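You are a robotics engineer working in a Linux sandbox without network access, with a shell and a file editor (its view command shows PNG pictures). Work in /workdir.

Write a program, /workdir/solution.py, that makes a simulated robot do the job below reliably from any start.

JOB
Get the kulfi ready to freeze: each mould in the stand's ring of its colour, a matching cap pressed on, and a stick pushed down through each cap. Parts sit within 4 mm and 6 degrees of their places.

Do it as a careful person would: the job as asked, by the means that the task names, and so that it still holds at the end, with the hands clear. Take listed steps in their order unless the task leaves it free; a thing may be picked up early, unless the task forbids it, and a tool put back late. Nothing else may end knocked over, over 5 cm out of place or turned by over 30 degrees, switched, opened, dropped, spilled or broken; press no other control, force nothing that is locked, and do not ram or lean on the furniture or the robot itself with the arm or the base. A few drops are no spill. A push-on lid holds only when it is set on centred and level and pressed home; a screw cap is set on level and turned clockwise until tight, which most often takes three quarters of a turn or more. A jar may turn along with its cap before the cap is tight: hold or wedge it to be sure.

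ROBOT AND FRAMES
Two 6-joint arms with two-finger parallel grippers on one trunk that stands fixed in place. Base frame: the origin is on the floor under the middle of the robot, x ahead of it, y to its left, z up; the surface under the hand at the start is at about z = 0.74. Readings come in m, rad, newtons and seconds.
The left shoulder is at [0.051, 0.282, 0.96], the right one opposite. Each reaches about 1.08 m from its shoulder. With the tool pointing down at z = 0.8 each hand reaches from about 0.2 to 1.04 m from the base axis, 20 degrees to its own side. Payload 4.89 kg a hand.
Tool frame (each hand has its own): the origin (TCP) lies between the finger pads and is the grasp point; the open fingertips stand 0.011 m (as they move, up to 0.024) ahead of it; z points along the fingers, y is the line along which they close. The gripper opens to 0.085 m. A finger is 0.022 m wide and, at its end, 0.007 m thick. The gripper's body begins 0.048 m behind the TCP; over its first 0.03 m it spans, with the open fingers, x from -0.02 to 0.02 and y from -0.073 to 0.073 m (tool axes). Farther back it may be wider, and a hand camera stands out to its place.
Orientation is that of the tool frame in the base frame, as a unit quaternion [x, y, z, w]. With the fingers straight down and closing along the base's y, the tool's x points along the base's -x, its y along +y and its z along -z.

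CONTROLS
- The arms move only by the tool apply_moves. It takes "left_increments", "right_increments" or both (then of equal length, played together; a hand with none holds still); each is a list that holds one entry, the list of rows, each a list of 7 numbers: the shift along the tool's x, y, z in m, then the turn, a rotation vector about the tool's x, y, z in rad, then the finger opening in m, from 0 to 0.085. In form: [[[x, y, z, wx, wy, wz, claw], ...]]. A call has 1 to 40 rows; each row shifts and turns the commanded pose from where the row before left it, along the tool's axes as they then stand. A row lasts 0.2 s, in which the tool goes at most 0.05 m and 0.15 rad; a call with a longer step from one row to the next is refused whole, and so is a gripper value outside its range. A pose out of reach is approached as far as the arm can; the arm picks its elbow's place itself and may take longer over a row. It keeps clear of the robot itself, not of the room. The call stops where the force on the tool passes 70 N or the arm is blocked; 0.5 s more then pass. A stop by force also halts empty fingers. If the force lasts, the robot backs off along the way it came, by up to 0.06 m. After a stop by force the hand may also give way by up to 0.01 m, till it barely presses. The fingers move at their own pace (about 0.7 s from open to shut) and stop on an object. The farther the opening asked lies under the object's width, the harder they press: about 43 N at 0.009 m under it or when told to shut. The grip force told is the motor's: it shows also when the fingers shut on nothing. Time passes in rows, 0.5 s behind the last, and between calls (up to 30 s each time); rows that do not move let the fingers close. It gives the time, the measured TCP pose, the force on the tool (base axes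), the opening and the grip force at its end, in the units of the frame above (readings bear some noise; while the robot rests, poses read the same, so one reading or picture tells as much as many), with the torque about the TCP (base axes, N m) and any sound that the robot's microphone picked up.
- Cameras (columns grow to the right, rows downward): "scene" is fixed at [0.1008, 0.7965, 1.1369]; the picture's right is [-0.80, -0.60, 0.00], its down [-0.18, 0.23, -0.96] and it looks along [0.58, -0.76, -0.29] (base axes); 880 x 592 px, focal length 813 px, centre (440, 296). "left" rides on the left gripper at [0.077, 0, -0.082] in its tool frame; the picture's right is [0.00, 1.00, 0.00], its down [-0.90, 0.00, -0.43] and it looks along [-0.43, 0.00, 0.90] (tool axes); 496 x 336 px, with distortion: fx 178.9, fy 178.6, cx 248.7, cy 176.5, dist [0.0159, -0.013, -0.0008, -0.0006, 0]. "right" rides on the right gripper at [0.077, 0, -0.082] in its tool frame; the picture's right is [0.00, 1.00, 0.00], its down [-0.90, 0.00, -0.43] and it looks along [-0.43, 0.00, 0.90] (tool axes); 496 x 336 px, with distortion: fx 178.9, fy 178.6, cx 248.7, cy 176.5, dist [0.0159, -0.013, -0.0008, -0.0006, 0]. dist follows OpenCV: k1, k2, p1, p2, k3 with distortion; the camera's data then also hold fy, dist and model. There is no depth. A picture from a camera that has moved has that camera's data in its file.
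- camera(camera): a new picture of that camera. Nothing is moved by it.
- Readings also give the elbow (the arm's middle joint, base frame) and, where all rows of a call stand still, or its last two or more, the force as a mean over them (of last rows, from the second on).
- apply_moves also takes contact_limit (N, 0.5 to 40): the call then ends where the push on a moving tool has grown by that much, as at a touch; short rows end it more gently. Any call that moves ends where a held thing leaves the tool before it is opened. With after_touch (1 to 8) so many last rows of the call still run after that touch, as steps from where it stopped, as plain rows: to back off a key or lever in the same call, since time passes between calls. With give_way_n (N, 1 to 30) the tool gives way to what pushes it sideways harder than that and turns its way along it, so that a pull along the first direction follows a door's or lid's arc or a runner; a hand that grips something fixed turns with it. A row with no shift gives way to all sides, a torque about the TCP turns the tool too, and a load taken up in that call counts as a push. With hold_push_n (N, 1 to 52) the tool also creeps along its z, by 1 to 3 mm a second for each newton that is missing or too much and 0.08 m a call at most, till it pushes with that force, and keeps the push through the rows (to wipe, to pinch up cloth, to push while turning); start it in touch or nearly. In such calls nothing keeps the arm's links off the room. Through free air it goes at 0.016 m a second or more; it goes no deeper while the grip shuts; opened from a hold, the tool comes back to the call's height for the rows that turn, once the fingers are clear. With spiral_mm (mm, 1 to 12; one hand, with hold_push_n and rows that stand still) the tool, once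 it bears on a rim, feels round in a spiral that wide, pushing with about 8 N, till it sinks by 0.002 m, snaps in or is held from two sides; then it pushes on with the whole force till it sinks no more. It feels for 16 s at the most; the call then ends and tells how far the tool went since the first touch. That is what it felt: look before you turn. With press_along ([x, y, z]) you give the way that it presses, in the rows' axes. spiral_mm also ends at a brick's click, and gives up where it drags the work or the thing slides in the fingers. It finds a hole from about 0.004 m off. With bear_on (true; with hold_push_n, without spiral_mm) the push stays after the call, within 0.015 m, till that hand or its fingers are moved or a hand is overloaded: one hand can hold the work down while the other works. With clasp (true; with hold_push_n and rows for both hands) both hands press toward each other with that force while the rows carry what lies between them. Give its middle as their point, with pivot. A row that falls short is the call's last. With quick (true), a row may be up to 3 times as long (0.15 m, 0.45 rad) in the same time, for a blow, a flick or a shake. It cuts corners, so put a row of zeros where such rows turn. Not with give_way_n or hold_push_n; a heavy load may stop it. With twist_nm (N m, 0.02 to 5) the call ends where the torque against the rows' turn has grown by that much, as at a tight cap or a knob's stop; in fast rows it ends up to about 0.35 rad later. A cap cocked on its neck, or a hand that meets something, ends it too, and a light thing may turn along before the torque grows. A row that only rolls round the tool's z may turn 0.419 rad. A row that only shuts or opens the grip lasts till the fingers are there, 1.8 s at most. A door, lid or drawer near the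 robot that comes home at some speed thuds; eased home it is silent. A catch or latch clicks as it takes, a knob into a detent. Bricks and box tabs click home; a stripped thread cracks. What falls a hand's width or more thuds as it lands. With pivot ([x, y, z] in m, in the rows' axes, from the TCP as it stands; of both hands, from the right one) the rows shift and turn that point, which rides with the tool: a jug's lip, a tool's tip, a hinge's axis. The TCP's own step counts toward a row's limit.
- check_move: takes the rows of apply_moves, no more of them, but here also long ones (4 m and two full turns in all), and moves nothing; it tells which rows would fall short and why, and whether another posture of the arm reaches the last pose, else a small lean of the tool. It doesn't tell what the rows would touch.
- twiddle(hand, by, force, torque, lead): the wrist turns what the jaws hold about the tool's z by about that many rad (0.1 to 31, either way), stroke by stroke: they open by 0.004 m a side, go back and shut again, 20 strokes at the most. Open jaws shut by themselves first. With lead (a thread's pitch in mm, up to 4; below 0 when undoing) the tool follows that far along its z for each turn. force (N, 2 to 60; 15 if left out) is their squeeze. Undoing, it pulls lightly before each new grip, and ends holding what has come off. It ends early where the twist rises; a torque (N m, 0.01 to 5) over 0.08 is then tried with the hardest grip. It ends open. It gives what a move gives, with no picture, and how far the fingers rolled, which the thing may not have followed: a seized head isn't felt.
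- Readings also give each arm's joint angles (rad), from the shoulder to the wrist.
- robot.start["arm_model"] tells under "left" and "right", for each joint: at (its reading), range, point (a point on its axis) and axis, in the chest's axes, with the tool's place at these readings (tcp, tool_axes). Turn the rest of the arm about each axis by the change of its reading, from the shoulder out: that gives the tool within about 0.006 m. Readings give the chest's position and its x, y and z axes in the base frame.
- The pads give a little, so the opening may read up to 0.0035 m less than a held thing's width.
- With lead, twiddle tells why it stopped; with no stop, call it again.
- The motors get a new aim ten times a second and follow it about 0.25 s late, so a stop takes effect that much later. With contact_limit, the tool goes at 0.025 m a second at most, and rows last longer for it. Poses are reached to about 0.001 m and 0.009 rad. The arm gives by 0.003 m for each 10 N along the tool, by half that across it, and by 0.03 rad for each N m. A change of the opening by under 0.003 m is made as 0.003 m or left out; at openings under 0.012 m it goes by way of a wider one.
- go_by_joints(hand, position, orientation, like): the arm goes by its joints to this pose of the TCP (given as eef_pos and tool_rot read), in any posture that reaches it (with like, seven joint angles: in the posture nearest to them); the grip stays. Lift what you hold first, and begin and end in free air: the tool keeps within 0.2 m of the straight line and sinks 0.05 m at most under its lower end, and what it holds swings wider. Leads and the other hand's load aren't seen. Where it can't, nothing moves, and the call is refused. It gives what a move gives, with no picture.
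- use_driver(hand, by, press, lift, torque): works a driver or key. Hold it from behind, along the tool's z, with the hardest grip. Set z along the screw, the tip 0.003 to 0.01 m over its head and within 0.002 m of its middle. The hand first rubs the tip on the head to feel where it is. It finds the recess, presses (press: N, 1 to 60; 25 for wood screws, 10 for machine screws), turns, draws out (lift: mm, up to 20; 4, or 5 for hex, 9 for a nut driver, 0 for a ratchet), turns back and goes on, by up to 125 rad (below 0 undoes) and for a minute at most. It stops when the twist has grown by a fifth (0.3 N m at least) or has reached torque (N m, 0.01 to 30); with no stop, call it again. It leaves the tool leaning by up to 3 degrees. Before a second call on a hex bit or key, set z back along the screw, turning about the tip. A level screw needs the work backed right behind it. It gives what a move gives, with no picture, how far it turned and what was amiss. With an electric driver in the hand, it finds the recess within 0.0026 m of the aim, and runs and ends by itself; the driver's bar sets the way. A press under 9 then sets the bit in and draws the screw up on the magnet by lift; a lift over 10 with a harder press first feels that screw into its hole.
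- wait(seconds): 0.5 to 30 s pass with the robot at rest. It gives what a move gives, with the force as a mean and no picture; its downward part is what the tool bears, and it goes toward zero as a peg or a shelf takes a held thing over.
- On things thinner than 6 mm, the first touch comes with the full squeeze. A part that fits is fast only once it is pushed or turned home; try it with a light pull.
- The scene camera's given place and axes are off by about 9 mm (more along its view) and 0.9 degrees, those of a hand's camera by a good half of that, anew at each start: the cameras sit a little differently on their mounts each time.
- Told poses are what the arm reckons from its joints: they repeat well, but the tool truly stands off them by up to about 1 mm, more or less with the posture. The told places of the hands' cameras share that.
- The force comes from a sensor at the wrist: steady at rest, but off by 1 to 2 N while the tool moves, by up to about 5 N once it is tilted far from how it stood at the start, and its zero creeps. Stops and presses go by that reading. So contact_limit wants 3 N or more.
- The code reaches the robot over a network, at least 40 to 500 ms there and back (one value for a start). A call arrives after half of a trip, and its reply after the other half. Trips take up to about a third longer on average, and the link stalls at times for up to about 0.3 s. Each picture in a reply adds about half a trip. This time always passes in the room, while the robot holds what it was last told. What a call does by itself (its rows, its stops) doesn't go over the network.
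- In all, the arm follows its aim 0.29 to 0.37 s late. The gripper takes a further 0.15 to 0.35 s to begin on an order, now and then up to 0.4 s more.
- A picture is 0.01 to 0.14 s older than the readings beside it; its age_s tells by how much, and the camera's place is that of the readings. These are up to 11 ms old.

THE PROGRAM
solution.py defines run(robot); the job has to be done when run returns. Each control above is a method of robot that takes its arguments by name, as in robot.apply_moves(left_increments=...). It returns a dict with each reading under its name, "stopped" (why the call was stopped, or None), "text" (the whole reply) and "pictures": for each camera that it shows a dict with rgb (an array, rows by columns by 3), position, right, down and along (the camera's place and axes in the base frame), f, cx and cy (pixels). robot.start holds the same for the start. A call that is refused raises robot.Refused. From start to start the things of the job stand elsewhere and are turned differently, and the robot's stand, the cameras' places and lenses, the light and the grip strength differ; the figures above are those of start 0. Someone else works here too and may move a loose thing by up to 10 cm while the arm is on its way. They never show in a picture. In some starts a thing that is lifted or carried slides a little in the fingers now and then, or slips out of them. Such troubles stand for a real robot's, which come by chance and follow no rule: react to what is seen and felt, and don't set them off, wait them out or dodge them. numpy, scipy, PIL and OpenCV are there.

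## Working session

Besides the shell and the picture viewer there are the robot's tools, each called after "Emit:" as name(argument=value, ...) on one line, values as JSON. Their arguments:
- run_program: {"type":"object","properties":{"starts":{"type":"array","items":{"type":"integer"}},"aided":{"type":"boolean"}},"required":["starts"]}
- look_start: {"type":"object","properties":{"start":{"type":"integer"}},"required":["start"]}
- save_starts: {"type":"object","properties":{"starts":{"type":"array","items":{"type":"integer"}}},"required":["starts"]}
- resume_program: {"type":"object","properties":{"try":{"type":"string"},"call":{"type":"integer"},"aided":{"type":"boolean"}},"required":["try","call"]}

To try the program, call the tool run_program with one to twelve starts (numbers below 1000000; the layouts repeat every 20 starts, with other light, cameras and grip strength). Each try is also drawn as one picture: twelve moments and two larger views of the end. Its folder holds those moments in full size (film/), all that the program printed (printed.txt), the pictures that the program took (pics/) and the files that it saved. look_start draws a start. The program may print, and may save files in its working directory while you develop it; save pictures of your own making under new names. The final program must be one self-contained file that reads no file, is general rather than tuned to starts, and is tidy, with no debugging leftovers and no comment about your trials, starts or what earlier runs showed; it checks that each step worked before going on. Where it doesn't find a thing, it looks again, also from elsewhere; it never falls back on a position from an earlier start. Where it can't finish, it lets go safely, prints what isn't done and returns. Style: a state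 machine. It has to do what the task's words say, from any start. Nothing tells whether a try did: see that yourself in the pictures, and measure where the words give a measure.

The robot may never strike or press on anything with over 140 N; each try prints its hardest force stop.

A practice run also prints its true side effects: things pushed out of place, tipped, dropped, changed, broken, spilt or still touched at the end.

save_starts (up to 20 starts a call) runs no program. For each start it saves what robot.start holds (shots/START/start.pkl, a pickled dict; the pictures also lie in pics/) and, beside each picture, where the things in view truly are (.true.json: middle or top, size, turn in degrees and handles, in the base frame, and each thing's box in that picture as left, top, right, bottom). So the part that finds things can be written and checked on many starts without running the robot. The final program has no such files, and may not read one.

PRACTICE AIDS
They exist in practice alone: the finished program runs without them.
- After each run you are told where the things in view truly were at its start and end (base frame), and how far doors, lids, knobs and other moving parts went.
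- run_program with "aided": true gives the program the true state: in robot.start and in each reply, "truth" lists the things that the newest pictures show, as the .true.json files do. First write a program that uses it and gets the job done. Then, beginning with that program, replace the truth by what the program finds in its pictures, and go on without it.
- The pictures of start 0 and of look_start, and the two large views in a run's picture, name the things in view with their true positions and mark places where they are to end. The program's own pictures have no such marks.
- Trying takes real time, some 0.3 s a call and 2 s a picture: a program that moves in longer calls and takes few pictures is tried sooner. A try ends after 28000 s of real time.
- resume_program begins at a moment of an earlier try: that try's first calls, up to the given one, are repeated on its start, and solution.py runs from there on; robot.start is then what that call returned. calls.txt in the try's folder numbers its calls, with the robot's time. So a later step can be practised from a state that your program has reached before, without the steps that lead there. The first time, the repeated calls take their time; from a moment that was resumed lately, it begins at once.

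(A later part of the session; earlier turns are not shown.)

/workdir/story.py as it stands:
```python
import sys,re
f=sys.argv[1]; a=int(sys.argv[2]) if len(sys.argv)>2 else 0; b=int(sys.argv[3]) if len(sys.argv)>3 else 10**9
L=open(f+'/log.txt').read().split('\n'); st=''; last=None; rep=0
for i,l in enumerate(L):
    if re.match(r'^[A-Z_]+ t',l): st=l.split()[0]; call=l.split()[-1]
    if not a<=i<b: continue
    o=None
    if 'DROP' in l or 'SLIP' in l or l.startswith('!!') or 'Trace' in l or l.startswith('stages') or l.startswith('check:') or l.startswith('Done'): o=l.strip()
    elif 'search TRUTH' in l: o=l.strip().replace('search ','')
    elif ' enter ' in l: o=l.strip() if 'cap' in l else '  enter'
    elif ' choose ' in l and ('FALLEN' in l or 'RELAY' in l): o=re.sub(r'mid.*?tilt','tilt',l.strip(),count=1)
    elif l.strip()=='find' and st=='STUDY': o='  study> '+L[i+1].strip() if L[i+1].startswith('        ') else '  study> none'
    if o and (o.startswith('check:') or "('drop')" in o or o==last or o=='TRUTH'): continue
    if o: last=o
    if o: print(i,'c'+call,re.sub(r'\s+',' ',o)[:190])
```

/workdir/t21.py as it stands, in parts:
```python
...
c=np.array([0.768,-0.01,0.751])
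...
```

Emit:
run_program(starts=[88,89,90,91,92,93,94,95], aided=true)

```text
start 88: the program ran to its end; ended at 1224 s after 518 calls; force stops 0; side effects: none; picture: runs/019_start88/film.png
truly, at the start (base frame, m): round kulfi stand middle [0.617, 0.224, 0.79], turned -86.0 degrees; green kulfi mould middle [0.589, 0.568, 0.795], turned -90.0 degrees; kulfi stick middle [0.764, 0.049, 0.81], turned -92.0 degrees; orange kulfi mould middle [0.674, 0.494, 0.795], turned -90.0 degrees; kulfi stick middle [0.763, 0.013, 0.81], turned -92.0 degrees; pink kulfi mould middle [0.59, 0.418, 0.795], turned -90.0 degrees; kulfi stick middle [0.762, -0.023, 0.81], turned -92.0 degrees; green kulfi mould middle [0.589, 0.493, 0.795], turned -90.0 degrees; kulfi stick middle [0.762, -0.059, 0.81], turned -92.0 degrees; orange kulfi mould middle [0.675, 0.419, 0.795], turned -90.0 degrees; kulfi stick middle [0.761, -0.095, 0.81], turned -92.0 degrees; pink kulfi mould middle [0.674, 0.569, 0.795], turned -90.0 degrees; kulfi stick middle [0.76, -0.131, 0.81], turned -92.0 degrees; green kulfi cap middle [0.571, -0.157, 0.756], turned 139.0 degrees; orange kulfi cap middle [0.681, 0.039, 0.758], turned 88.0 degrees; pink kulfi cap middle [0.563, -0.036, 0.758], turned 58.0 degrees
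truly, at the end (base frame, m): round kulfi stand middle [0.617, 0.228, 0.79], turned -88.0 degrees; green kulfi mould middle [0.617, 0.166, 0.795], turned -133.0 degrees; kulfi stick middle [0.561, 0.259, 0.838], turned -82.0 degrees; orange kulfi mould middle [0.671, 0.198, 0.795], turned -163.0 degrees; kulfi stick middle [0.67, 0.261, 0.838], turned -31.0 degrees; pink kulfi mould middle [0.564, 0.196, 0.795], turned -149.0 degrees; kulfi stick middle [0.563, 0.196, 0.838], turned -38.0 degrees; green kulfi mould middle [0.614, 0.29, 0.795], turned -144.0 degrees; kulfi stick middle [0.617, 0.167, 0.838], turned -22.0 degrees; orange kulfi mould middle [0.561, 0.258, 0.795], turned -157.0 degrees; kulfi stick middle [0.671, 0.199, 0.838], turned -30.0 degrees; pink kulfi mould middle [0.67, 0.261, 0.795], turned -137.0 degrees; kulfi stick middle [0.614, 0.29, 0.838], turned -66.0 degrees; green kulfi cap middle [0.617, 0.166, 0.844], turned 49.0 degrees; orange kulfi cap middle [0.561, 0.258, 0.844], turned 172.0 degrees; pink kulfi cap middle [0.67, 0.261, 0.844], turned 95.0 degrees

start 89: the program ran to its end; ended at 2109 s after 886 calls; force stops 0; side effects: none; picture: runs/019_start89/film.png
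truly, at the start (base frame, m): round kulfi stand middle [0.585, 0.23, 0.79], turned -96.0 degrees; green kulfi mould middle [0.542, 0.56, 0.795], turned -90.0 degrees; kulfi stick middle [0.682, 0.047, 0.81], turned -90.0 degrees; orange kulfi mould middle [0.627, 0.485, 0.795], turned -90.0 degrees; kulfi stick middle [0.682, 0.011, 0.81], turned -90.0 degrees; pink kulfi mould middle [0.542, 0.41, 0.795], turned -90.0 degrees; kulfi stick middle [0.683, -0.025, 0.81], turned -90.0 degrees; green kulfi mould middle [0.542, 0.485, 0.795], turned -90.0 degrees; kulfi stick middle [0.683, -0.061, 0.81], turned -90.0 degrees; orange kulfi mould middle [0.627, 0.41, 0.795], turned -90.0 degrees; kulfi stick middle [0.683, -0.097, 0.81], turned -90.0 degrees; pink kulfi mould middle [0.627, 0.56, 0.795], turned -90.0 degrees; kulfi stick middle [0.684, -0.133, 0.81], turned -90.0 degrees; green kulfi cap middle [0.498, -0.137, 0.758], turned -127.0 degrees; orange kulfi cap middle [0.627, 0.054, 0.758], turned 49.0 degrees; pink kulfi cap middle [0.505, -0.051, 0.758], turned 36.0 degrees
truly, at the end (base frame, m): round kulfi stand middle [0.586, 0.231, 0.79], turned -96.0 degrees; green kulfi mould middle [0.58, 0.169, 0.795], turned -177.0 degrees; kulfi stick middle [0.636, 0.194, 0.838], turned -50.0 degrees; orange kulfi mould middle [0.546, 0.122, 0.757], turned -91.0 degrees; kulfi stick middle [0.642, 0.256, 0.838], turned -72.0 degrees; pink kulfi mould middle [0.642, 0.257, 0.795], turned -61.0 degrees; kulfi stick middle [0.528, 0.205, 0.838], turned -34.0 degrees; green kulfi mould middle [0.592, 0.294, 0.795], turned -140.0 degrees; kulfi stick middle [0.591, 0.294, 0.838], turned -65.0 degrees; orange kulfi mould middle [0.636, 0.194, 0.795], turned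 -50.0 degrees; kulfi stick middle [0.58, 0.17, 0.838], turned -31.0 degrees; pink kulfi mould middle [0.529, 0.205, 0.795], turned -158.0 degrees; kulfi stick middle [0.683, -0.134, 0.81], turned -90.0 degrees; green kulfi cap middle [0.58, 0.169, 0.844], turned 131.0 degrees; orange kulfi cap middle [0.627, 0.053, 0.758], turned 49.0 degrees; pink kulfi cap middle [0.642, 0.257, 0.844], turned 64.0 degrees

start 90: the program ran to its end; ended at 2499 s after 1128 calls; force stops 0; side effects: none; picture: runs/019_start90/film.png
truly, at the start (base frame, m): round kulfi stand middle [0.547, 0.118, 0.79], turned -102.0 degrees; green kulfi mould middle [0.542, 0.46, 0.795], turned -90.0 degrees; kulfi stick middle [0.69, -0.05, 0.81], turned -90.0 degrees; orange kulfi mould middle [0.627, 0.385, 0.795], turned -90.0 degrees; kulfi stick middle [0.69, -0.086, 0.81], turned -90.0 degrees; pink kulfi mould middle [0.542, 0.31, 0.795], turned -90.0 degrees; kulfi stick middle [0.69, -0.122, 0.81], turned -90.0 degrees; green kulfi mould middle [0.542, 0.385, 0.795], turned -90.0 degrees; kulfi stick middle [0.69, -0.158, 0.81], turned -90.0 degrees; orange kulfi mould middle [0.627, 0.31, 0.795], turned -90.0 degrees; kulfi stick middle [0.69, -0.194, 0.81], turned -90.0 degrees; pink kulfi mould middle [0.627, 0.46, 0.795], turned -90.0 degrees; kulfi stick middle [0.69, -0.23, 0.81], turned -90.0 degrees; green kulfi cap middle [0.501, -0.218, 0.758], turned 177.0 degrees; orange kulfi cap middle [0.489, -0.045, 0.758], turned 159.0 degrees; pink kulfi cap middle [0.498, -0.14, 0.758], turned -69.0 degrees
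truly, at the end (base frame, m): round kulfi stand middle [0.549, 0.117, 0.79], turned -107.0 degrees; green kulfi mould middle [0.568, 0.177, 0.795], turned -95.0 degrees; kulfi stick middle [0.609, 0.13, 0.838], turned -51.0 degrees; orange kulfi mould middle [0.59, 0.071, 0.795], turned -169.0 degrees; kulfi stick middle [0.567, 0.177, 0.838], turned -49.0 degrees; pink kulfi mould middle [0.488, 0.104, 0.795], turned -132.0 degrees; kulfi stick middle [0.589, 0.071, 0.838], turned -133.0 degrees; green kulfi mould middle [0.529, 0.058, 0.795], turned -110.0 degrees; kulfi stick middle [0.487, 0.104, 0.838], turned -22.0 degrees; orange kulfi mould middle [0.506, 0.162, 0.795], turned -85.0 degrees; kulfi stick middle [0.505, 0.163, 0.838], turned -46.0 degrees; pink kulfi mould middle [0.61, 0.131, 0.795], turned -170.0 degrees; kulfi stick middle [0.529, 0.059, 0.838], turned -67.0 degrees; green kulfi cap middle [0.529, 0.058, 0.844], turned -160.0 degrees; orange kulfi cap middle [0.506, 0.162, 0.844], turned 162.0 degrees; pink kulfi cap middle [0.488, 0.104, 0.844], turned -59.0 degrees

start 91: the program ran to its end; ended at 1796 s after 748 calls; force stops 0; side effects: none; picture: runs/019_start91/film.png
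truly, at the start (base frame, m): round kulfi stand middle [0.715, 0.308, 0.79], turned -92.0 degrees; green kulfi mould middle [0.694, 0.615, 0.795], turned -88.0 degrees; kulfi stick middle [0.84, 0.1, 0.81], turned -90.0 degrees; orange kulfi mould middle [0.783, 0.544, 0.795], turned -88.0 degrees; kulfi stick middle [0.84, 0.064, 0.81], turned -90.0 degrees; pink kulfi mould middle [0.701, 0.465, 0.795], turned -88.0 degrees; kulfi stick middle [0.84, 0.028, 0.81], turned -90.0 degrees; green kulfi mould middle [0.698, 0.54, 0.795], turned -88.0 degrees; kulfi stick middle [0.84, -0.008, 0.81], turned -90.0 degrees; orange kulfi mould middle [0.786, 0.469, 0.795], turned -88.0 degrees; kulfi stick middle [0.84, -0.044, 0.81], turned -90.0 degrees; pink kulfi mould middle [0.779, 0.619, 0.795], turned -88.0 degrees; kulfi stick middle [0.84, -0.08, 0.81], turned -90.0 degrees; green kulfi cap middle [0.664, -0.081, 0.758], turned 102.0 degrees; orange kulfi cap middle [0.762, 0.125, 0.758], turned 26.0 degrees; pink kulfi cap middle [0.677, 0.01, 0.758], turned 90.0 degrees
truly, at the end (base frame, m): round kulfi stand middle [0.716, 0.308, 0.79], turned -92.0 degrees; green kulfi mould middle [0.712, 0.246, 0.795], turned -179.0 degrees; kulfi stick middle [0.664, 0.341, 0.838], turned -15.0 degrees; orange kulfi mould middle [0.767, 0.276, 0.795], turned -140.0 degrees; kulfi stick middle [0.769, 0.338, 0.838], turned -28.0 degrees; pink kulfi mould middle [0.77, 0.338, 0.795], turned -134.0 degrees; kulfi stick middle [0.712, 0.245, 0.838], turned 0.0 degrees; green kulfi mould middle [0.716, 0.37, 0.795], turned -88.0 degrees; kulfi stick middle [0.767, 0.276, 0.838], turned -73.0 degrees; orange kulfi mould middle [0.663, 0.34, 0.795], turned -161.0 degrees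; kulfi stick middle [0.66, 0.278, 0.838], turned -112.0 degrees; pink kulfi mould middle [0.66, 0.278, 0.795], turned -149.0 degrees; kulfi stick middle [0.716, 0.37, 0.838], turned -64.0 degrees; green kulfi cap middle [0.712, 0.246, 0.844], turned 128.0 degrees; orange kulfi cap middle [0.767, 0.276, 0.844], turned 66.0 degrees; pink kulfi cap middle [0.77, 0.338, 0.844], turned 116.0 degrees

start 92: the program ran to its end; ended at 1638 s after 716 calls; force stops 0; side effects: none; picture: runs/019_start92/film.png
truly, at the start (base frame, m): round kulfi stand middle [0.725, 0.187, 0.79], turned -91.0 degrees; green kulfi mould middle [0.692, 0.51, 0.795], turned -90.0 degrees; kulfi stick middle [0.845, -0.005, 0.81], turned -91.0 degrees; orange kulfi mould middle [0.777, 0.435, 0.795], turned -90.0 degrees; kulfi stick middle [0.844, -0.041, 0.81], turned -91.0 degrees; pink kulfi mould middle [0.692, 0.36, 0.795], turned -90.0 degrees; kulfi stick middle [0.844, -0.077, 0.81], turned -91.0 degrees; green kulfi mould middle [0.692, 0.435, 0.795], turned -90.0 degrees; kulfi stick middle [0.843, -0.113, 0.81], turned -91.0 degrees; orange kulfi mould middle [0.777, 0.36, 0.795], turned -90.0 degrees; kulfi stick middle [0.843, -0.148, 0.81], turned -91.0 degrees; pink kulfi mould middle [0.777, 0.51, 0.795], turned -90.0 degrees; kulfi stick middle [0.842, -0.184, 0.81], turned -91.0 degrees; green kulfi cap middle [0.624, -0.195, 0.755], turned 113.0 degrees; orange kulfi cap middle [0.796, -0.02, 0.758], turned 156.0 degrees; pink kulfi cap middle [0.664, -0.058, 0.758], turned 174.0 degrees
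truly, at the end (base frame, m): round kulfi stand middle [0.728, 0.185, 0.79], turned -92.0 degrees; green kulfi mould middle [0.729, 0.247, 0.795], turned -142.0 degrees; kulfi stick middle [0.728, 0.247, 0.838], turned -46.0 degrees; orange kulfi mould middle [0.779, 0.153, 0.795], turned -96.0 degrees; kulfi stick middle [0.782, 0.215, 0.839], turned -46.0 degrees; pink kulfi mould middle [0.671, 0.156, 0.795], turned -94.0 degrees; kulfi stick middle [0.78, 0.153, 0.838], turned -51.0 degrees; green kulfi mould middle [0.725, 0.122, 0.795], turned -179.0 degrees; kulfi stick middle [0.674, 0.218, 0.838], turned -29.0 degrees; orange kulfi mould middle [0.674, 0.218, 0.795], turned -44.0 degrees; kulfi stick middle [0.724, 0.122, 0.838], turned -115.0 degrees; pink kulfi mould middle [0.781, 0.215, 0.795], turned -144.0 degrees; kulfi stick middle [0.671, 0.156, 0.838], turned -64.0 degrees; green kulfi cap middle [0.729, 0.247, 0.844], turned 141.0 degrees; orange kulfi cap middle [0.779, 0.153, 0.844], turned 177.0 degrees; pink kulfi cap middle [0.781, 0.215, 0.844], turned -170.0 degrees

start 93: the program ran to its end; ended at 2119 s after 1046 calls; force stops 0; side effects: none; picture: runs/019_start93/film.png
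truly, at the start (base frame, m): round kulfi stand middle [0.601, 0.154, 0.79], turned -97.0 degrees; green kulfi mould middle [0.592, 0.51, 0.795], turned -90.0 degrees; kulfi stick middle [0.739, -0.004, 0.81], turned -90.0 degrees; orange kulfi mould middle [0.677, 0.435, 0.795], turned -90.0 degrees; kulfi stick middle [0.739, -0.04, 0.81], turned -90.0 degrees; pink kulfi mould middle [0.592, 0.36, 0.795], turned -90.0 degrees; kulfi stick middle [0.739, -0.076, 0.81], turned -90.0 degrees; green kulfi mould middle [0.592, 0.435, 0.795], turned -90.0 degrees; kulfi stick middle [0.739, -0.112, 0.81], turned -90.0 degrees; orange kulfi mould middle [0.677, 0.36, 0.795], turned -90.0 degrees; kulfi stick middle [0.739, -0.148, 0.81], turned -90.0 degrees; pink kulfi mould middle [0.677, 0.51, 0.795], turned -90.0 degrees; kulfi stick middle [0.739, -0.184, 0.81], turned -90.0 degrees; green kulfi cap middle [0.563, -0.172, 0.758], turned 30.0 degrees; orange kulfi cap middle [0.641, -0.004, 0.758], turned 109.0 degrees; pink kulfi cap middle [0.531, -0.09, 0.757], turned -77.0 degrees
truly, at the end (base frame, m): round kulfi stand middle [0.604, 0.152, 0.79], turned -101.0 degrees; green kulfi mould middle [0.615, 0.213, 0.795], turned 176.0 degrees; kulfi stick middle [0.544, 0.131, 0.838], turned -118.0 degrees; orange kulfi mould middle [0.557, 0.193, 0.795], turned -60.0 degrees; kulfi stick middle [0.591, 0.092, 0.838], turned -135.0 degrees; pink kulfi mould middle [0.614, 0.25, 0.757], turned -74.0 degrees; kulfi stick middle [0.739, -0.076, 0.81], turned -90.0 degrees; green kulfi mould middle [0.591, 0.091, 0.795], turned -140.0 degrees; kulfi stick middle [0.65, 0.111, 0.838], turned -132.0 degrees; orange kulfi mould middle [0.651, 0.111, 0.795],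 turned -40.0 degrees; kulfi stick middle [0.556, 0.193, 0.838], turned -61.0 degrees; pink kulfi mould middle [0.545, 0.132, 0.795], turned -158.0 degrees; kulfi stick middle [0.614, 0.214, 0.839], turned 29.0 degrees; green kulfi cap middle [0.591, 0.091, 0.844], turned 47.0 degrees; orange kulfi cap middle [0.651, 0.111, 0.844], turned 105.0 degrees; pink kulfi cap middle [0.545, 0.132, 0.844], turned -52.0 degrees

start 94: the program ran to its end; ended at 1436 s after 693 calls; force stops 0; side effects: none; picture: runs/019_start94/film.png
truly, at the start (base frame, m): round kulfi stand middle [0.614, 0.16, 0.79], turned -78.0 degrees; green kulfi mould middle [0.591, 0.517, 0.795], turned -89.0 degrees; kulfi stick middle [0.722, -0.007, 0.81], turned -78.0 degrees; orange kulfi mould middle [0.677, 0.444, 0.795], turned -89.0 degrees; kulfi stick middle [0.73, -0.043, 0.81], turned -78.0 degrees; pink kulfi mould middle [0.593, 0.367, 0.795], turned -89.0 degrees; kulfi stick middle [0.738, -0.078, 0.81], turned -78.0 degrees; green kulfi mould middle [0.592, 0.442, 0.795], turned -89.0 degrees; kulfi stick middle [0.745, -0.113, 0.81], turned -78.0 degrees; orange kulfi mould middle [0.678, 0.369, 0.795], turned -89.0 degrees; kulfi stick middle [0.753, -0.148, 0.81], turned -78.0 degrees; pink kulfi mould middle [0.676, 0.519, 0.795], turned -89.0 degrees; kulfi stick middle [0.761, -0.183, 0.81], turned -78.0 degrees; green kulfi cap middle [0.599, -0.206, 0.758], turned 102.0 degrees; orange kulfi cap middle [0.677, -0.032, 0.758], turned -160.0 degrees; pink kulfi cap middle [0.546, -0.139, 0.758], turned 16.0 degrees
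truly, at the end (base frame, m): round kulfi stand middle [0.615, 0.161, 0.79], turned -79.0 degrees; green kulfi mould middle [0.602, 0.223, 0.795], turned -110.0 degrees; kulfi stick middle [0.555, 0.181, 0.838], turned -119.0 degrees; orange kulfi mould middle [0.673, 0.141, 0.795], turned 169.0 degrees; kulfi stick middle [0.602, 0.223, 0.838], turned -25.0 degrees; pink kulfi mould middle [0.568, 0.119, 0.795], turned -85.0 degrees; kulfi stick middle [0.625, 0.1, 0.838], turned -122.0 degrees; green kulfi mould middle [0.626, 0.1, 0.795], turned -166.0 degrees; kulfi stick middle [0.66, 0.204, 0.838], turned 109.0 degrees; orange kulfi mould middle [0.556, 0.181, 0.795], turned -101.0 degrees; kulfi stick middle [0.672, 0.141, 0.838], turned -116.0 degrees; pink kulfi mould middle [0.66, 0.203, 0.795], turned -134.0 degrees; kulfi stick middle [0.567, 0.119, 0.838], turned -50.0 degrees; green kulfi cap middle [0.602, 0.223, 0.844], turned 142.0 degrees; orange kulfi cap middle [0.673, 0.141, 0.844], turned -133.0 degrees; pink kulfi cap middle [0.568, 0.119, 0.844], turned 42.0 degrees

start 95: the program ran to its end; ended at 1329 s after 669 calls; force stops 0; side effects: none; picture: runs/019_start95/film.png
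truly, at the start (base frame, m): round kulfi stand middle [0.611, 0.178, 0.79], turned -107.0 degrees; green kulfi mould middle [0.592, 0.51, 0.795], turned -90.0 degrees; kulfi stick middle [0.751, 0.001, 0.81], turned -89.0 degrees; orange kulfi mould middle [0.677, 0.435, 0.795], turned -90.0 degrees; kulfi stick middle [0.751, -0.035, 0.81], turned -89.0 degrees; pink kulfi mould middle [0.592, 0.36, 0.795], turned -90.0 degrees; kulfi stick middle [0.752, -0.071, 0.81], turned -89.0 degrees; green kulfi mould middle [0.592, 0.435, 0.795], turned -90.0 degrees; kulfi stick middle [0.752, -0.107, 0.81], turned -89.0 degrees; orange kulfi mould middle [0.677, 0.36, 0.795], turned -90.0 degrees; kulfi stick middle [0.753, -0.143, 0.81], turned -89.0 degrees; pink kulfi mould middle [0.677, 0.51, 0.795], turned -90.0 degrees; kulfi stick middle [0.753, -0.179, 0.81], turned -89.0 degrees; green kulfi cap middle [0.565, -0.215, 0.756], turned 95.0 degrees; orange kulfi cap middle [0.695, 0.011, 0.758], turned 152.0 degrees; pink kulfi cap middle [0.554, -0.083, 0.758], turned -122.0 degrees
truly, at the end (base frame, m): round kulfi stand middle [0.612, 0.179, 0.79], turned -107.0 degrees; green kulfi mould middle [0.631, 0.238, 0.795], turned -162.0 degrees; kulfi stick middle [0.591, 0.12, 0.838], turned -121.0 degrees; orange kulfi mould middle [0.569, 0.224, 0.795], turned -113.0 degrees; kulfi stick middle [0.568, 0.224, 0.838], turned -112.0 degrees; pink kulfi mould middle [0.551, 0.166, 0.795], turned -66.0 degrees; kulfi stick middle [0.672, 0.193, 0.838], turned -71.0 degrees; green kulfi mould middle [0.592, 0.12, 0.795], turned 163.0 degrees; kulfi stick middle [0.551, 0.166, 0.838], turned -124.0 degrees; orange kulfi mould middle [0.653, 0.132, 0.795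], turned -50.0 degrees; kulfi stick middle [0.652, 0.132, 0.838], turned -128.0 degrees; pink kulfi mould middle [0.673, 0.192, 0.795], turned -167.0 degrees; kulfi stick middle [0.63, 0.238, 0.838], turned -59.0 degrees; green kulfi cap middle [0.631, 0.238, 0.844], turned -22.0 degrees; orange kulfi cap middle [0.569, 0.224, 0.844], turned -151.0 degrees; pink kulfi cap middle [0.673, 0.192, 0.844], turned -113.0 degrees
```

```bash
cd /workdir; cat > st.sh <<'E'
#!/bin/sh
r=$1; shift
for s in "$@"; do echo == $s; python3 story.py runs/${r}_start$s | grep -v "  enter$" | grep -v "study> 0.[0-4]" | sed 's/ FALLEN//; s/ back .*//; s/ shut [0-9.]*//; s/ axis \[[^]]*\]//; s/!! Setback/!/' | awk '{k=$0; sub(/^[0-9]+ c[0-9]+ /,"",k); if (!(k in S) || $3!="TRUTH") print; S[k]=1}' | cut -c1-130; done
E
chmod +x st.sh; grep -h "^stages" runs/019_*/log.txt
```

```text
stages [3, 3, 3, 3, 3, 3] {(0, 0): 0, (0, 2): 0, (0, 5): 0, (0, 3): 0, (0, 1): 0, (0, 4): 0, (1, 2): 0, (1, 3): 0, (1, 4): 0, (1, 5): 0, (1, 0): 0, (1, 1): 0, (2, 0): 0, (2, 2): 0, (2, 3): 0, (2, 4): 0, (2, 5): 0, (2, 1): 0}
stages [3, 3, 0, 3, 3, 3] {(0, 3): 0, (0, 4): 0, (0, 0): 0, (0, 1): 0, (0, 5): 2, (1, 4): 2, (1, 0): 0, (1, 1): 3, (1, 3): 1, (1, 5): 0, (2, 5): 0, (2, 3): 0, (2, 0): 0, (2, 4): 0, (2, 1): 0}
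stages [3, 3, 3, 3, 3, 3] {(0, 0): 0, (0, 2): 0, (0, 5): 0, (0, 3): 1, (0, 4): 0, (0, 1): 2, (1, 2): 0, (1, 3): 0, (1, 4): 0, (1, 1): 0, (1, 0): 2, (1, 5): 3, (2, 0): 0, (2, 1): 2, None: 2, (2, 5): 0, (2, 4): 1, (2, 3): 0, (2, 2): 0}
stages [3, 3, 3, 3, 3, 3] {(0, 3): 0, (0, 4): 0, (0, 0): 1, (0, 5): 0, (0, 2): 0, (0, 1): 0, (1, 2): 0, (1, 0): 0, (1, 5): 0, (1, 1): 0, (1, 4): 0, (1, 3): 0, (2, 2): 0, (2, 0): 0, (2, 5): 2, (2, 4): 0, (2, 3): 2, (2, 1): 0}
stages [3, 3, 3, 3, 3, 3] {(0, 0): 0, (0, 4): 0, (0, 1): 0, (0, 3): 0, (0, 2): 2, (0, 5): 0, (1, 3): 1, (1, 4): 0, (1, 0): 0, (1, 1): 0, (1, 2): 0, (1, 5): 5, (2, 1): 0, (2, 0): 0, (2, 5): 0, (2, 2): 0, (2, 4): 0, (2, 3): 0}
stages [0, 3, 3, 3, 3, 3] {(0, 3): 0, (0, 0): 2, (0, 1): 0, (0, 4): 0, (0, 5): 0, (0, 2): 0, (1, 1): 0, (1, 2): 3, (1, 5): 2, (1, 4): 0, (1, 3): 0, (2, 3): 0, (2, 4): 0, (2, 2): 2, (2, 1): 0, (2, 5): 0}
stages [3, 3, 3, 3, 3, 3] {(0, 0): 0, (0, 1): 1, (0, 4): 0, (0, 3): 0, (0, 2): 0, (0, 5): 0, (1, 3): 0, (1, 4): 0, (1, 1): 0, (1, 0): 0, (1, 2): 0, (1, 5): 3, (2, 4): 0, (2, 2): 0, (2, 3): 2, (2, 0): 0, (2, 1): 0, (2, 5): 0}
stages [3, 3, 3, 3, 3, 3] {(0, 0): 0, (0, 3): 0, (0, 4): 0, (0, 1): 0, (0, 2): 0, (0, 5): 0, (1, 3): 0, (1, 0): 1, (1, 5): 0, (1, 4): 2, (1, 1): 2, (1, 2): 0, (2, 4): 0, (2, 3): 0, (2, 5): 0, (2, 2): 0, (2, 0): 0, (2, 1): 0}
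```

```bash
cd /workdir; ls; wc -l src/*; ./st.sh 019 89 93
```

```text
bench.py
build.sh
dev.py
dump.py
e1.py
e2.py
e3.py
ed.py
exp_collect.py
exp_drop.py
exp_juggle.py
extra_b.py
g1.py
g2.py
g3.py
harness.py
lib0.py
mkexp.sh
mkjug.sh
mont.py
o1.txt
o2.txt
pics
runs
shots
solution.py
src
src_v1
src_v2
src_v3
src_v4
st.sh
start0
story.py
t1.py
t10.py
t11.py
t12.py
t13.py
t14.py
t15.py
t16.py
t17.py
t18.py
t19.py
t2.py
t20.py
t21.py
t22.py
t23.py
t24.py
t25.py
t26.py
t27.py
t28.py
t29.py
t3.py
t30.py
t31.py
t32.py
t33.py
t34.py
t35.py
t36.py
t37.py
t38.py
t39.py
t4.py
t5.py
t6.py
t7.py
t8.py
t9.py
vis0.py
   78 src/a_base.py
  258 src/b_vision.py
  362 src/b_xparts.py
  196 src/b_ystrays.py
  168 src/c_arm.py
  264 src/d_plan.py
  534 src/e_job.py
 1860 total
== 89
174 c138 DROP orange mould at [0.623 0.2354 0.9895] None 330.7
218 c167 TRUTH orange mould [0.546, 0.122, 0.757] 78;
226 c186  study> 0.91 orange mould mid [0.547 0.122 0.757] tilt 77 err [1.3 -0.3 0.2] ttilt 78
300 c259  study> 0.92 orange mould mid [0.547 0.122 0.757] tilt 79 err [1.0 0.1 0.3] ttilt 78
344 c314  study> 0.91 orange mould mid [0.547 0.122 0.758] tilt 79 err [1.3 0.1 0.8] ttilt 78
388 c368  study> 0.91 orange mould mid [0.548 0.122 0.757] tilt 79 err [1.5 -0.4 0.4] ttilt 78
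432 c422  study> 0.91 orange mould mid [0.548 0.121 0.757] tilt 78 err [1.9 -0.6 -0.3] ttilt 78
466 c466 DROP green cap at [0.5775 0.0713 0.9257] None 1116
545 c538 DROP green cap at [0.6343 0.2185 0.9258] None 1276
596 c589  study> 1.04 green cap mid [0.636 0.215 0.851] tilt 3 err [0.1 0.5 -0.4] ttilt 4
603 c589 enter green cap mid [0.636 0.215 0.851] tilt 4 err [0.4 0.5 -0.7] ttilt 4
606 c601 choose right green cap tilt 4 err [0.4 0.5 -0.7] ttilt 4 ring 1 lean 0 depth -0 RELAY
959 c885 stages [3, 3, 0, 3, 3, 3] {(0, 3): 0, (0, 4): 0, (0, 0): 0, (0, 1): 0, (0, 5): 2, (1, 4): 2, (1, 0): 0, (1, 1): 3, (1, 3)
== 93
78 c77 DROP pink mould at [0.6301 0.1832 0.9886] None 148.6
122 c106 TRUTH pink mould [0.615, 0.249, 0.757] 78; pink cap [0.531, -0.09, 0.757] 20;
130 c126  study> 0.83 pink mould mid [0.614 0.248 0.756] tilt 78 err [-0.8 -0.6 -0.6] ttilt 78
286 c240 TRUTH pink mould [0.614, 0.25, 0.757] 78; pink cap [0.531, -0.09, 0.757] 20;
294 c259  study> 0.85 pink mould mid [0.614 0.249 0.756] tilt 78 err [-0.4 -0.9 -0.6] ttilt 78
338 c314  study> 0.84 pink mould mid [0.614 0.249 0.757] tilt 78 err [-0.5 -1.0 0.3] ttilt 78
382 c368  study> 0.85 pink mould mid [0.614 0.249 0.757] tilt 77 err [-0.3 -1.1 -0.1] ttilt 78
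426 c426  study> 0.86 pink mould mid [0.614 0.249 0.757] tilt 78 err [-0.3 -1.1 -0.1] ttilt 78
493 c487 SLIP from [0.5678 0.0037 0.7857] at [0.5689 0.003 0.8388] to [0.5687 0.0039 0.9253] None 959.2
495 c487 !('the part slipped out of the right hand')
536 c530 DROP orange cap at [0.6467 0.1413 0.9253] None 1027
579 c563 TRUTH pink mould [0.614, 0.25, 0.757] 78; pink cap [0.53, -0.09, 0.757] 20;
593 c582 enter orange cap mid [0.645 0.147 0.838] tilt 143
596 c596 choose right orange cap tilt 143 ring 2 lean -2 depth 0.006 RELAY
616 c612  study> 1.10 orange cap mid [0.389 0.062 0.756] tilt 176
624 c612 enter orange cap mid [0.389 0.062 0.756] tilt 180
627 c624 choose right orange cap tilt 180 ring 2 lean -2.35 depth 0.006 RELAY
647 c637  study> 1.14 orange cap mid [0.398 0.08 0.747] tilt 3
653 c637 enter orange cap mid [0.398 0.081 0.746] tilt 1
814 c773 TRUTH pink mould [0.614, 0.25, 0.757] 78;
894 c849 SLIP from [0.5573 0.1914 1.0324] at [0.5575 0.1905 1.0162] to [0.5573 0.1914 0.9774] thud 1690
896 c849 !('the part slipped out of the right hand')
937 c882 TRUTH pink mould [0.614, 0.25, 0.757] 78; stick [0.54, 0.171, 0.821] 90;
945 c903  study> 0.58 stick mid [0.54 0.174 0.824] tilt 91 err [-0.2 2.7 2.7] ttilt 90
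957 c918  study> 0.60 stick mid [ 0.737 -0.112 0.806] tilt 2 err [-1.6 0.4 -3.8] ttilt 0
970 c931  study> 0.57 stick mid [0.539 0.176 0.827] tilt 83 err [-0.9 5.4 6.3] ttilt 90
995 c958  study> 0.61 stick mid [0.531 0.178 0.819] tilt 90 err [-8.9 7.4 -2.4] ttilt 90
1007 c971 choose right stick tilt 90 err [-8.9 7.4 -2.4] ttilt 90 ring 1 lean 0.75 depth 0.02
1111 c1045 stages [0, 3, 3, 3, 3, 3] {(0, 3): 0, (0, 0): 2, (0, 1): 0, (0, 4): 0, (0, 5): 0, (0, 2): 0, (1, 1): 0, (1, 2): 3, (1, 
```

```bash
cd /workdir; cat src/a_base.py; cat build.sh; cat st.sh mkexp.sh
```

```text
"""Kulfi set: moulds into their rings, caps pressed on, sticks pushed through the caps."""
from collections import Counter
from dataclasses import dataclass, field, replace
from enum import Enum, auto
from itertools import product
from typing import NamedTuple

import cv2
import numpy as np
from scipy.ndimage import gaussian_filter1d, map_coordinates
from scipy.optimize import least_squares, linear_sum_assignment
from scipy.spatial.transform import Rotation

UP = np.array([0.0, 0.0, 1.0])
DOWNWARD = Rotation.from_quat([0, 1, 0, 0])


class Setback(Exception):
    """A step did not work; the state machine may try it again."""


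# ------------------------------------------------------------------ geometry

def unit(v):
    return v / np.maximum(np.linalg.norm(v, axis=-1, keepdims=True), 1e-12)


def level(angle):
    """The level unit vector(s) at this bearing."""
    return np.stack([np.cos(angle), np.sin(angle), np.zeros_like(angle)], -1)


def bearing(v):
    return np.arctan2(v[1], v[0])


def wrap(angle):
    return (angle + np.pi) % (2 * np.pi) - np.pi


def apart(a, b):
    """Level distance."""
    return np.linalg.norm((np.asarray(a)[..., :2] - np.asarray(b)[..., :2]), axis=-1)


def swing(axis):
    """The shortest rotation that takes UP to this unit vector."""
    sine = np.hypot(axis[0], axis[1])
    hinge = np.array([-axis[1], axis[0], 0.0]) / sine if sine > 1e-9 else level(0.0)
    return Rotation.from_rotvec(hinge * np.arctan2(sine, axis[2]))


def attitude(heading, lean=0.0, axis=UP):
    """The tool points down the axis, its camera faces `heading`, its fingers lean that way."""
    return swing(axis) * Rotation.from_euler("ZY", [heading, -lean]) * DOWNWARD


@dataclass(frozen=True)
class Pose:
    p: np.ndarray
    r: Rotation

    def outer(self, local):
        return self.p + self.r.apply(local)

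    def inner(self, point):
        return self.r.inv().apply(point - self.p)

    def shifted(self, by):
        return Pose(self.p + by, self.r)

    def at_height(self, z):
        return Pose(np.array([self.p[0], self.p[1], z]), self.r)

    @property
    def back(self):
        """From the fingers toward the wrist."""
        return -self.r.apply(UP)
#!/bin/sh
# build.sh dev|final
cd /workdir
cat src/a_base.py src/b_vision.py src/b_xparts.py src/b_ystrays.py src/c_arm.py src/d_plan.py src/e_job.py > solution.py
[ "$1" = dev ] && cat harness.py >> solution.py
python3 -c "import ast;ast.parse(open('solution.py').read())" && wc -l solution.py
#!/bin/sh
r=$1; shift
for s in "$@"; do echo == $s; python3 story.py runs/${r}_start$s | grep -v "  enter$" | grep -v "study> 0.[0-4]" | sed 's/ FALLEN//; s/ back .*//; s/ shut [0-9.]*//; s/ axis \[[^]]*\]//; s/!! Setback/!/' | awk '{k=$0; sub(/^[0-9]+ c[0-9]+ /,"",k); if (!(k in S) || $3!="TRUTH") print; S[k]=1}' | cut -c1-130; done
#!/bin/sh
# mkexp.sh "(pm,pc,ps)" "extra python"
./build.sh dev >/dev/null; python3 - "$1" "$2" <<'F'
import sys
open('solution.py','a').write(open('exp_drop.py').read().replace('__P__',sys.argv[1]).replace('__X__',sys.argv[2].replace('\\n','\n')))
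import ast; ast.parse(open('solution.py').read())
F
```

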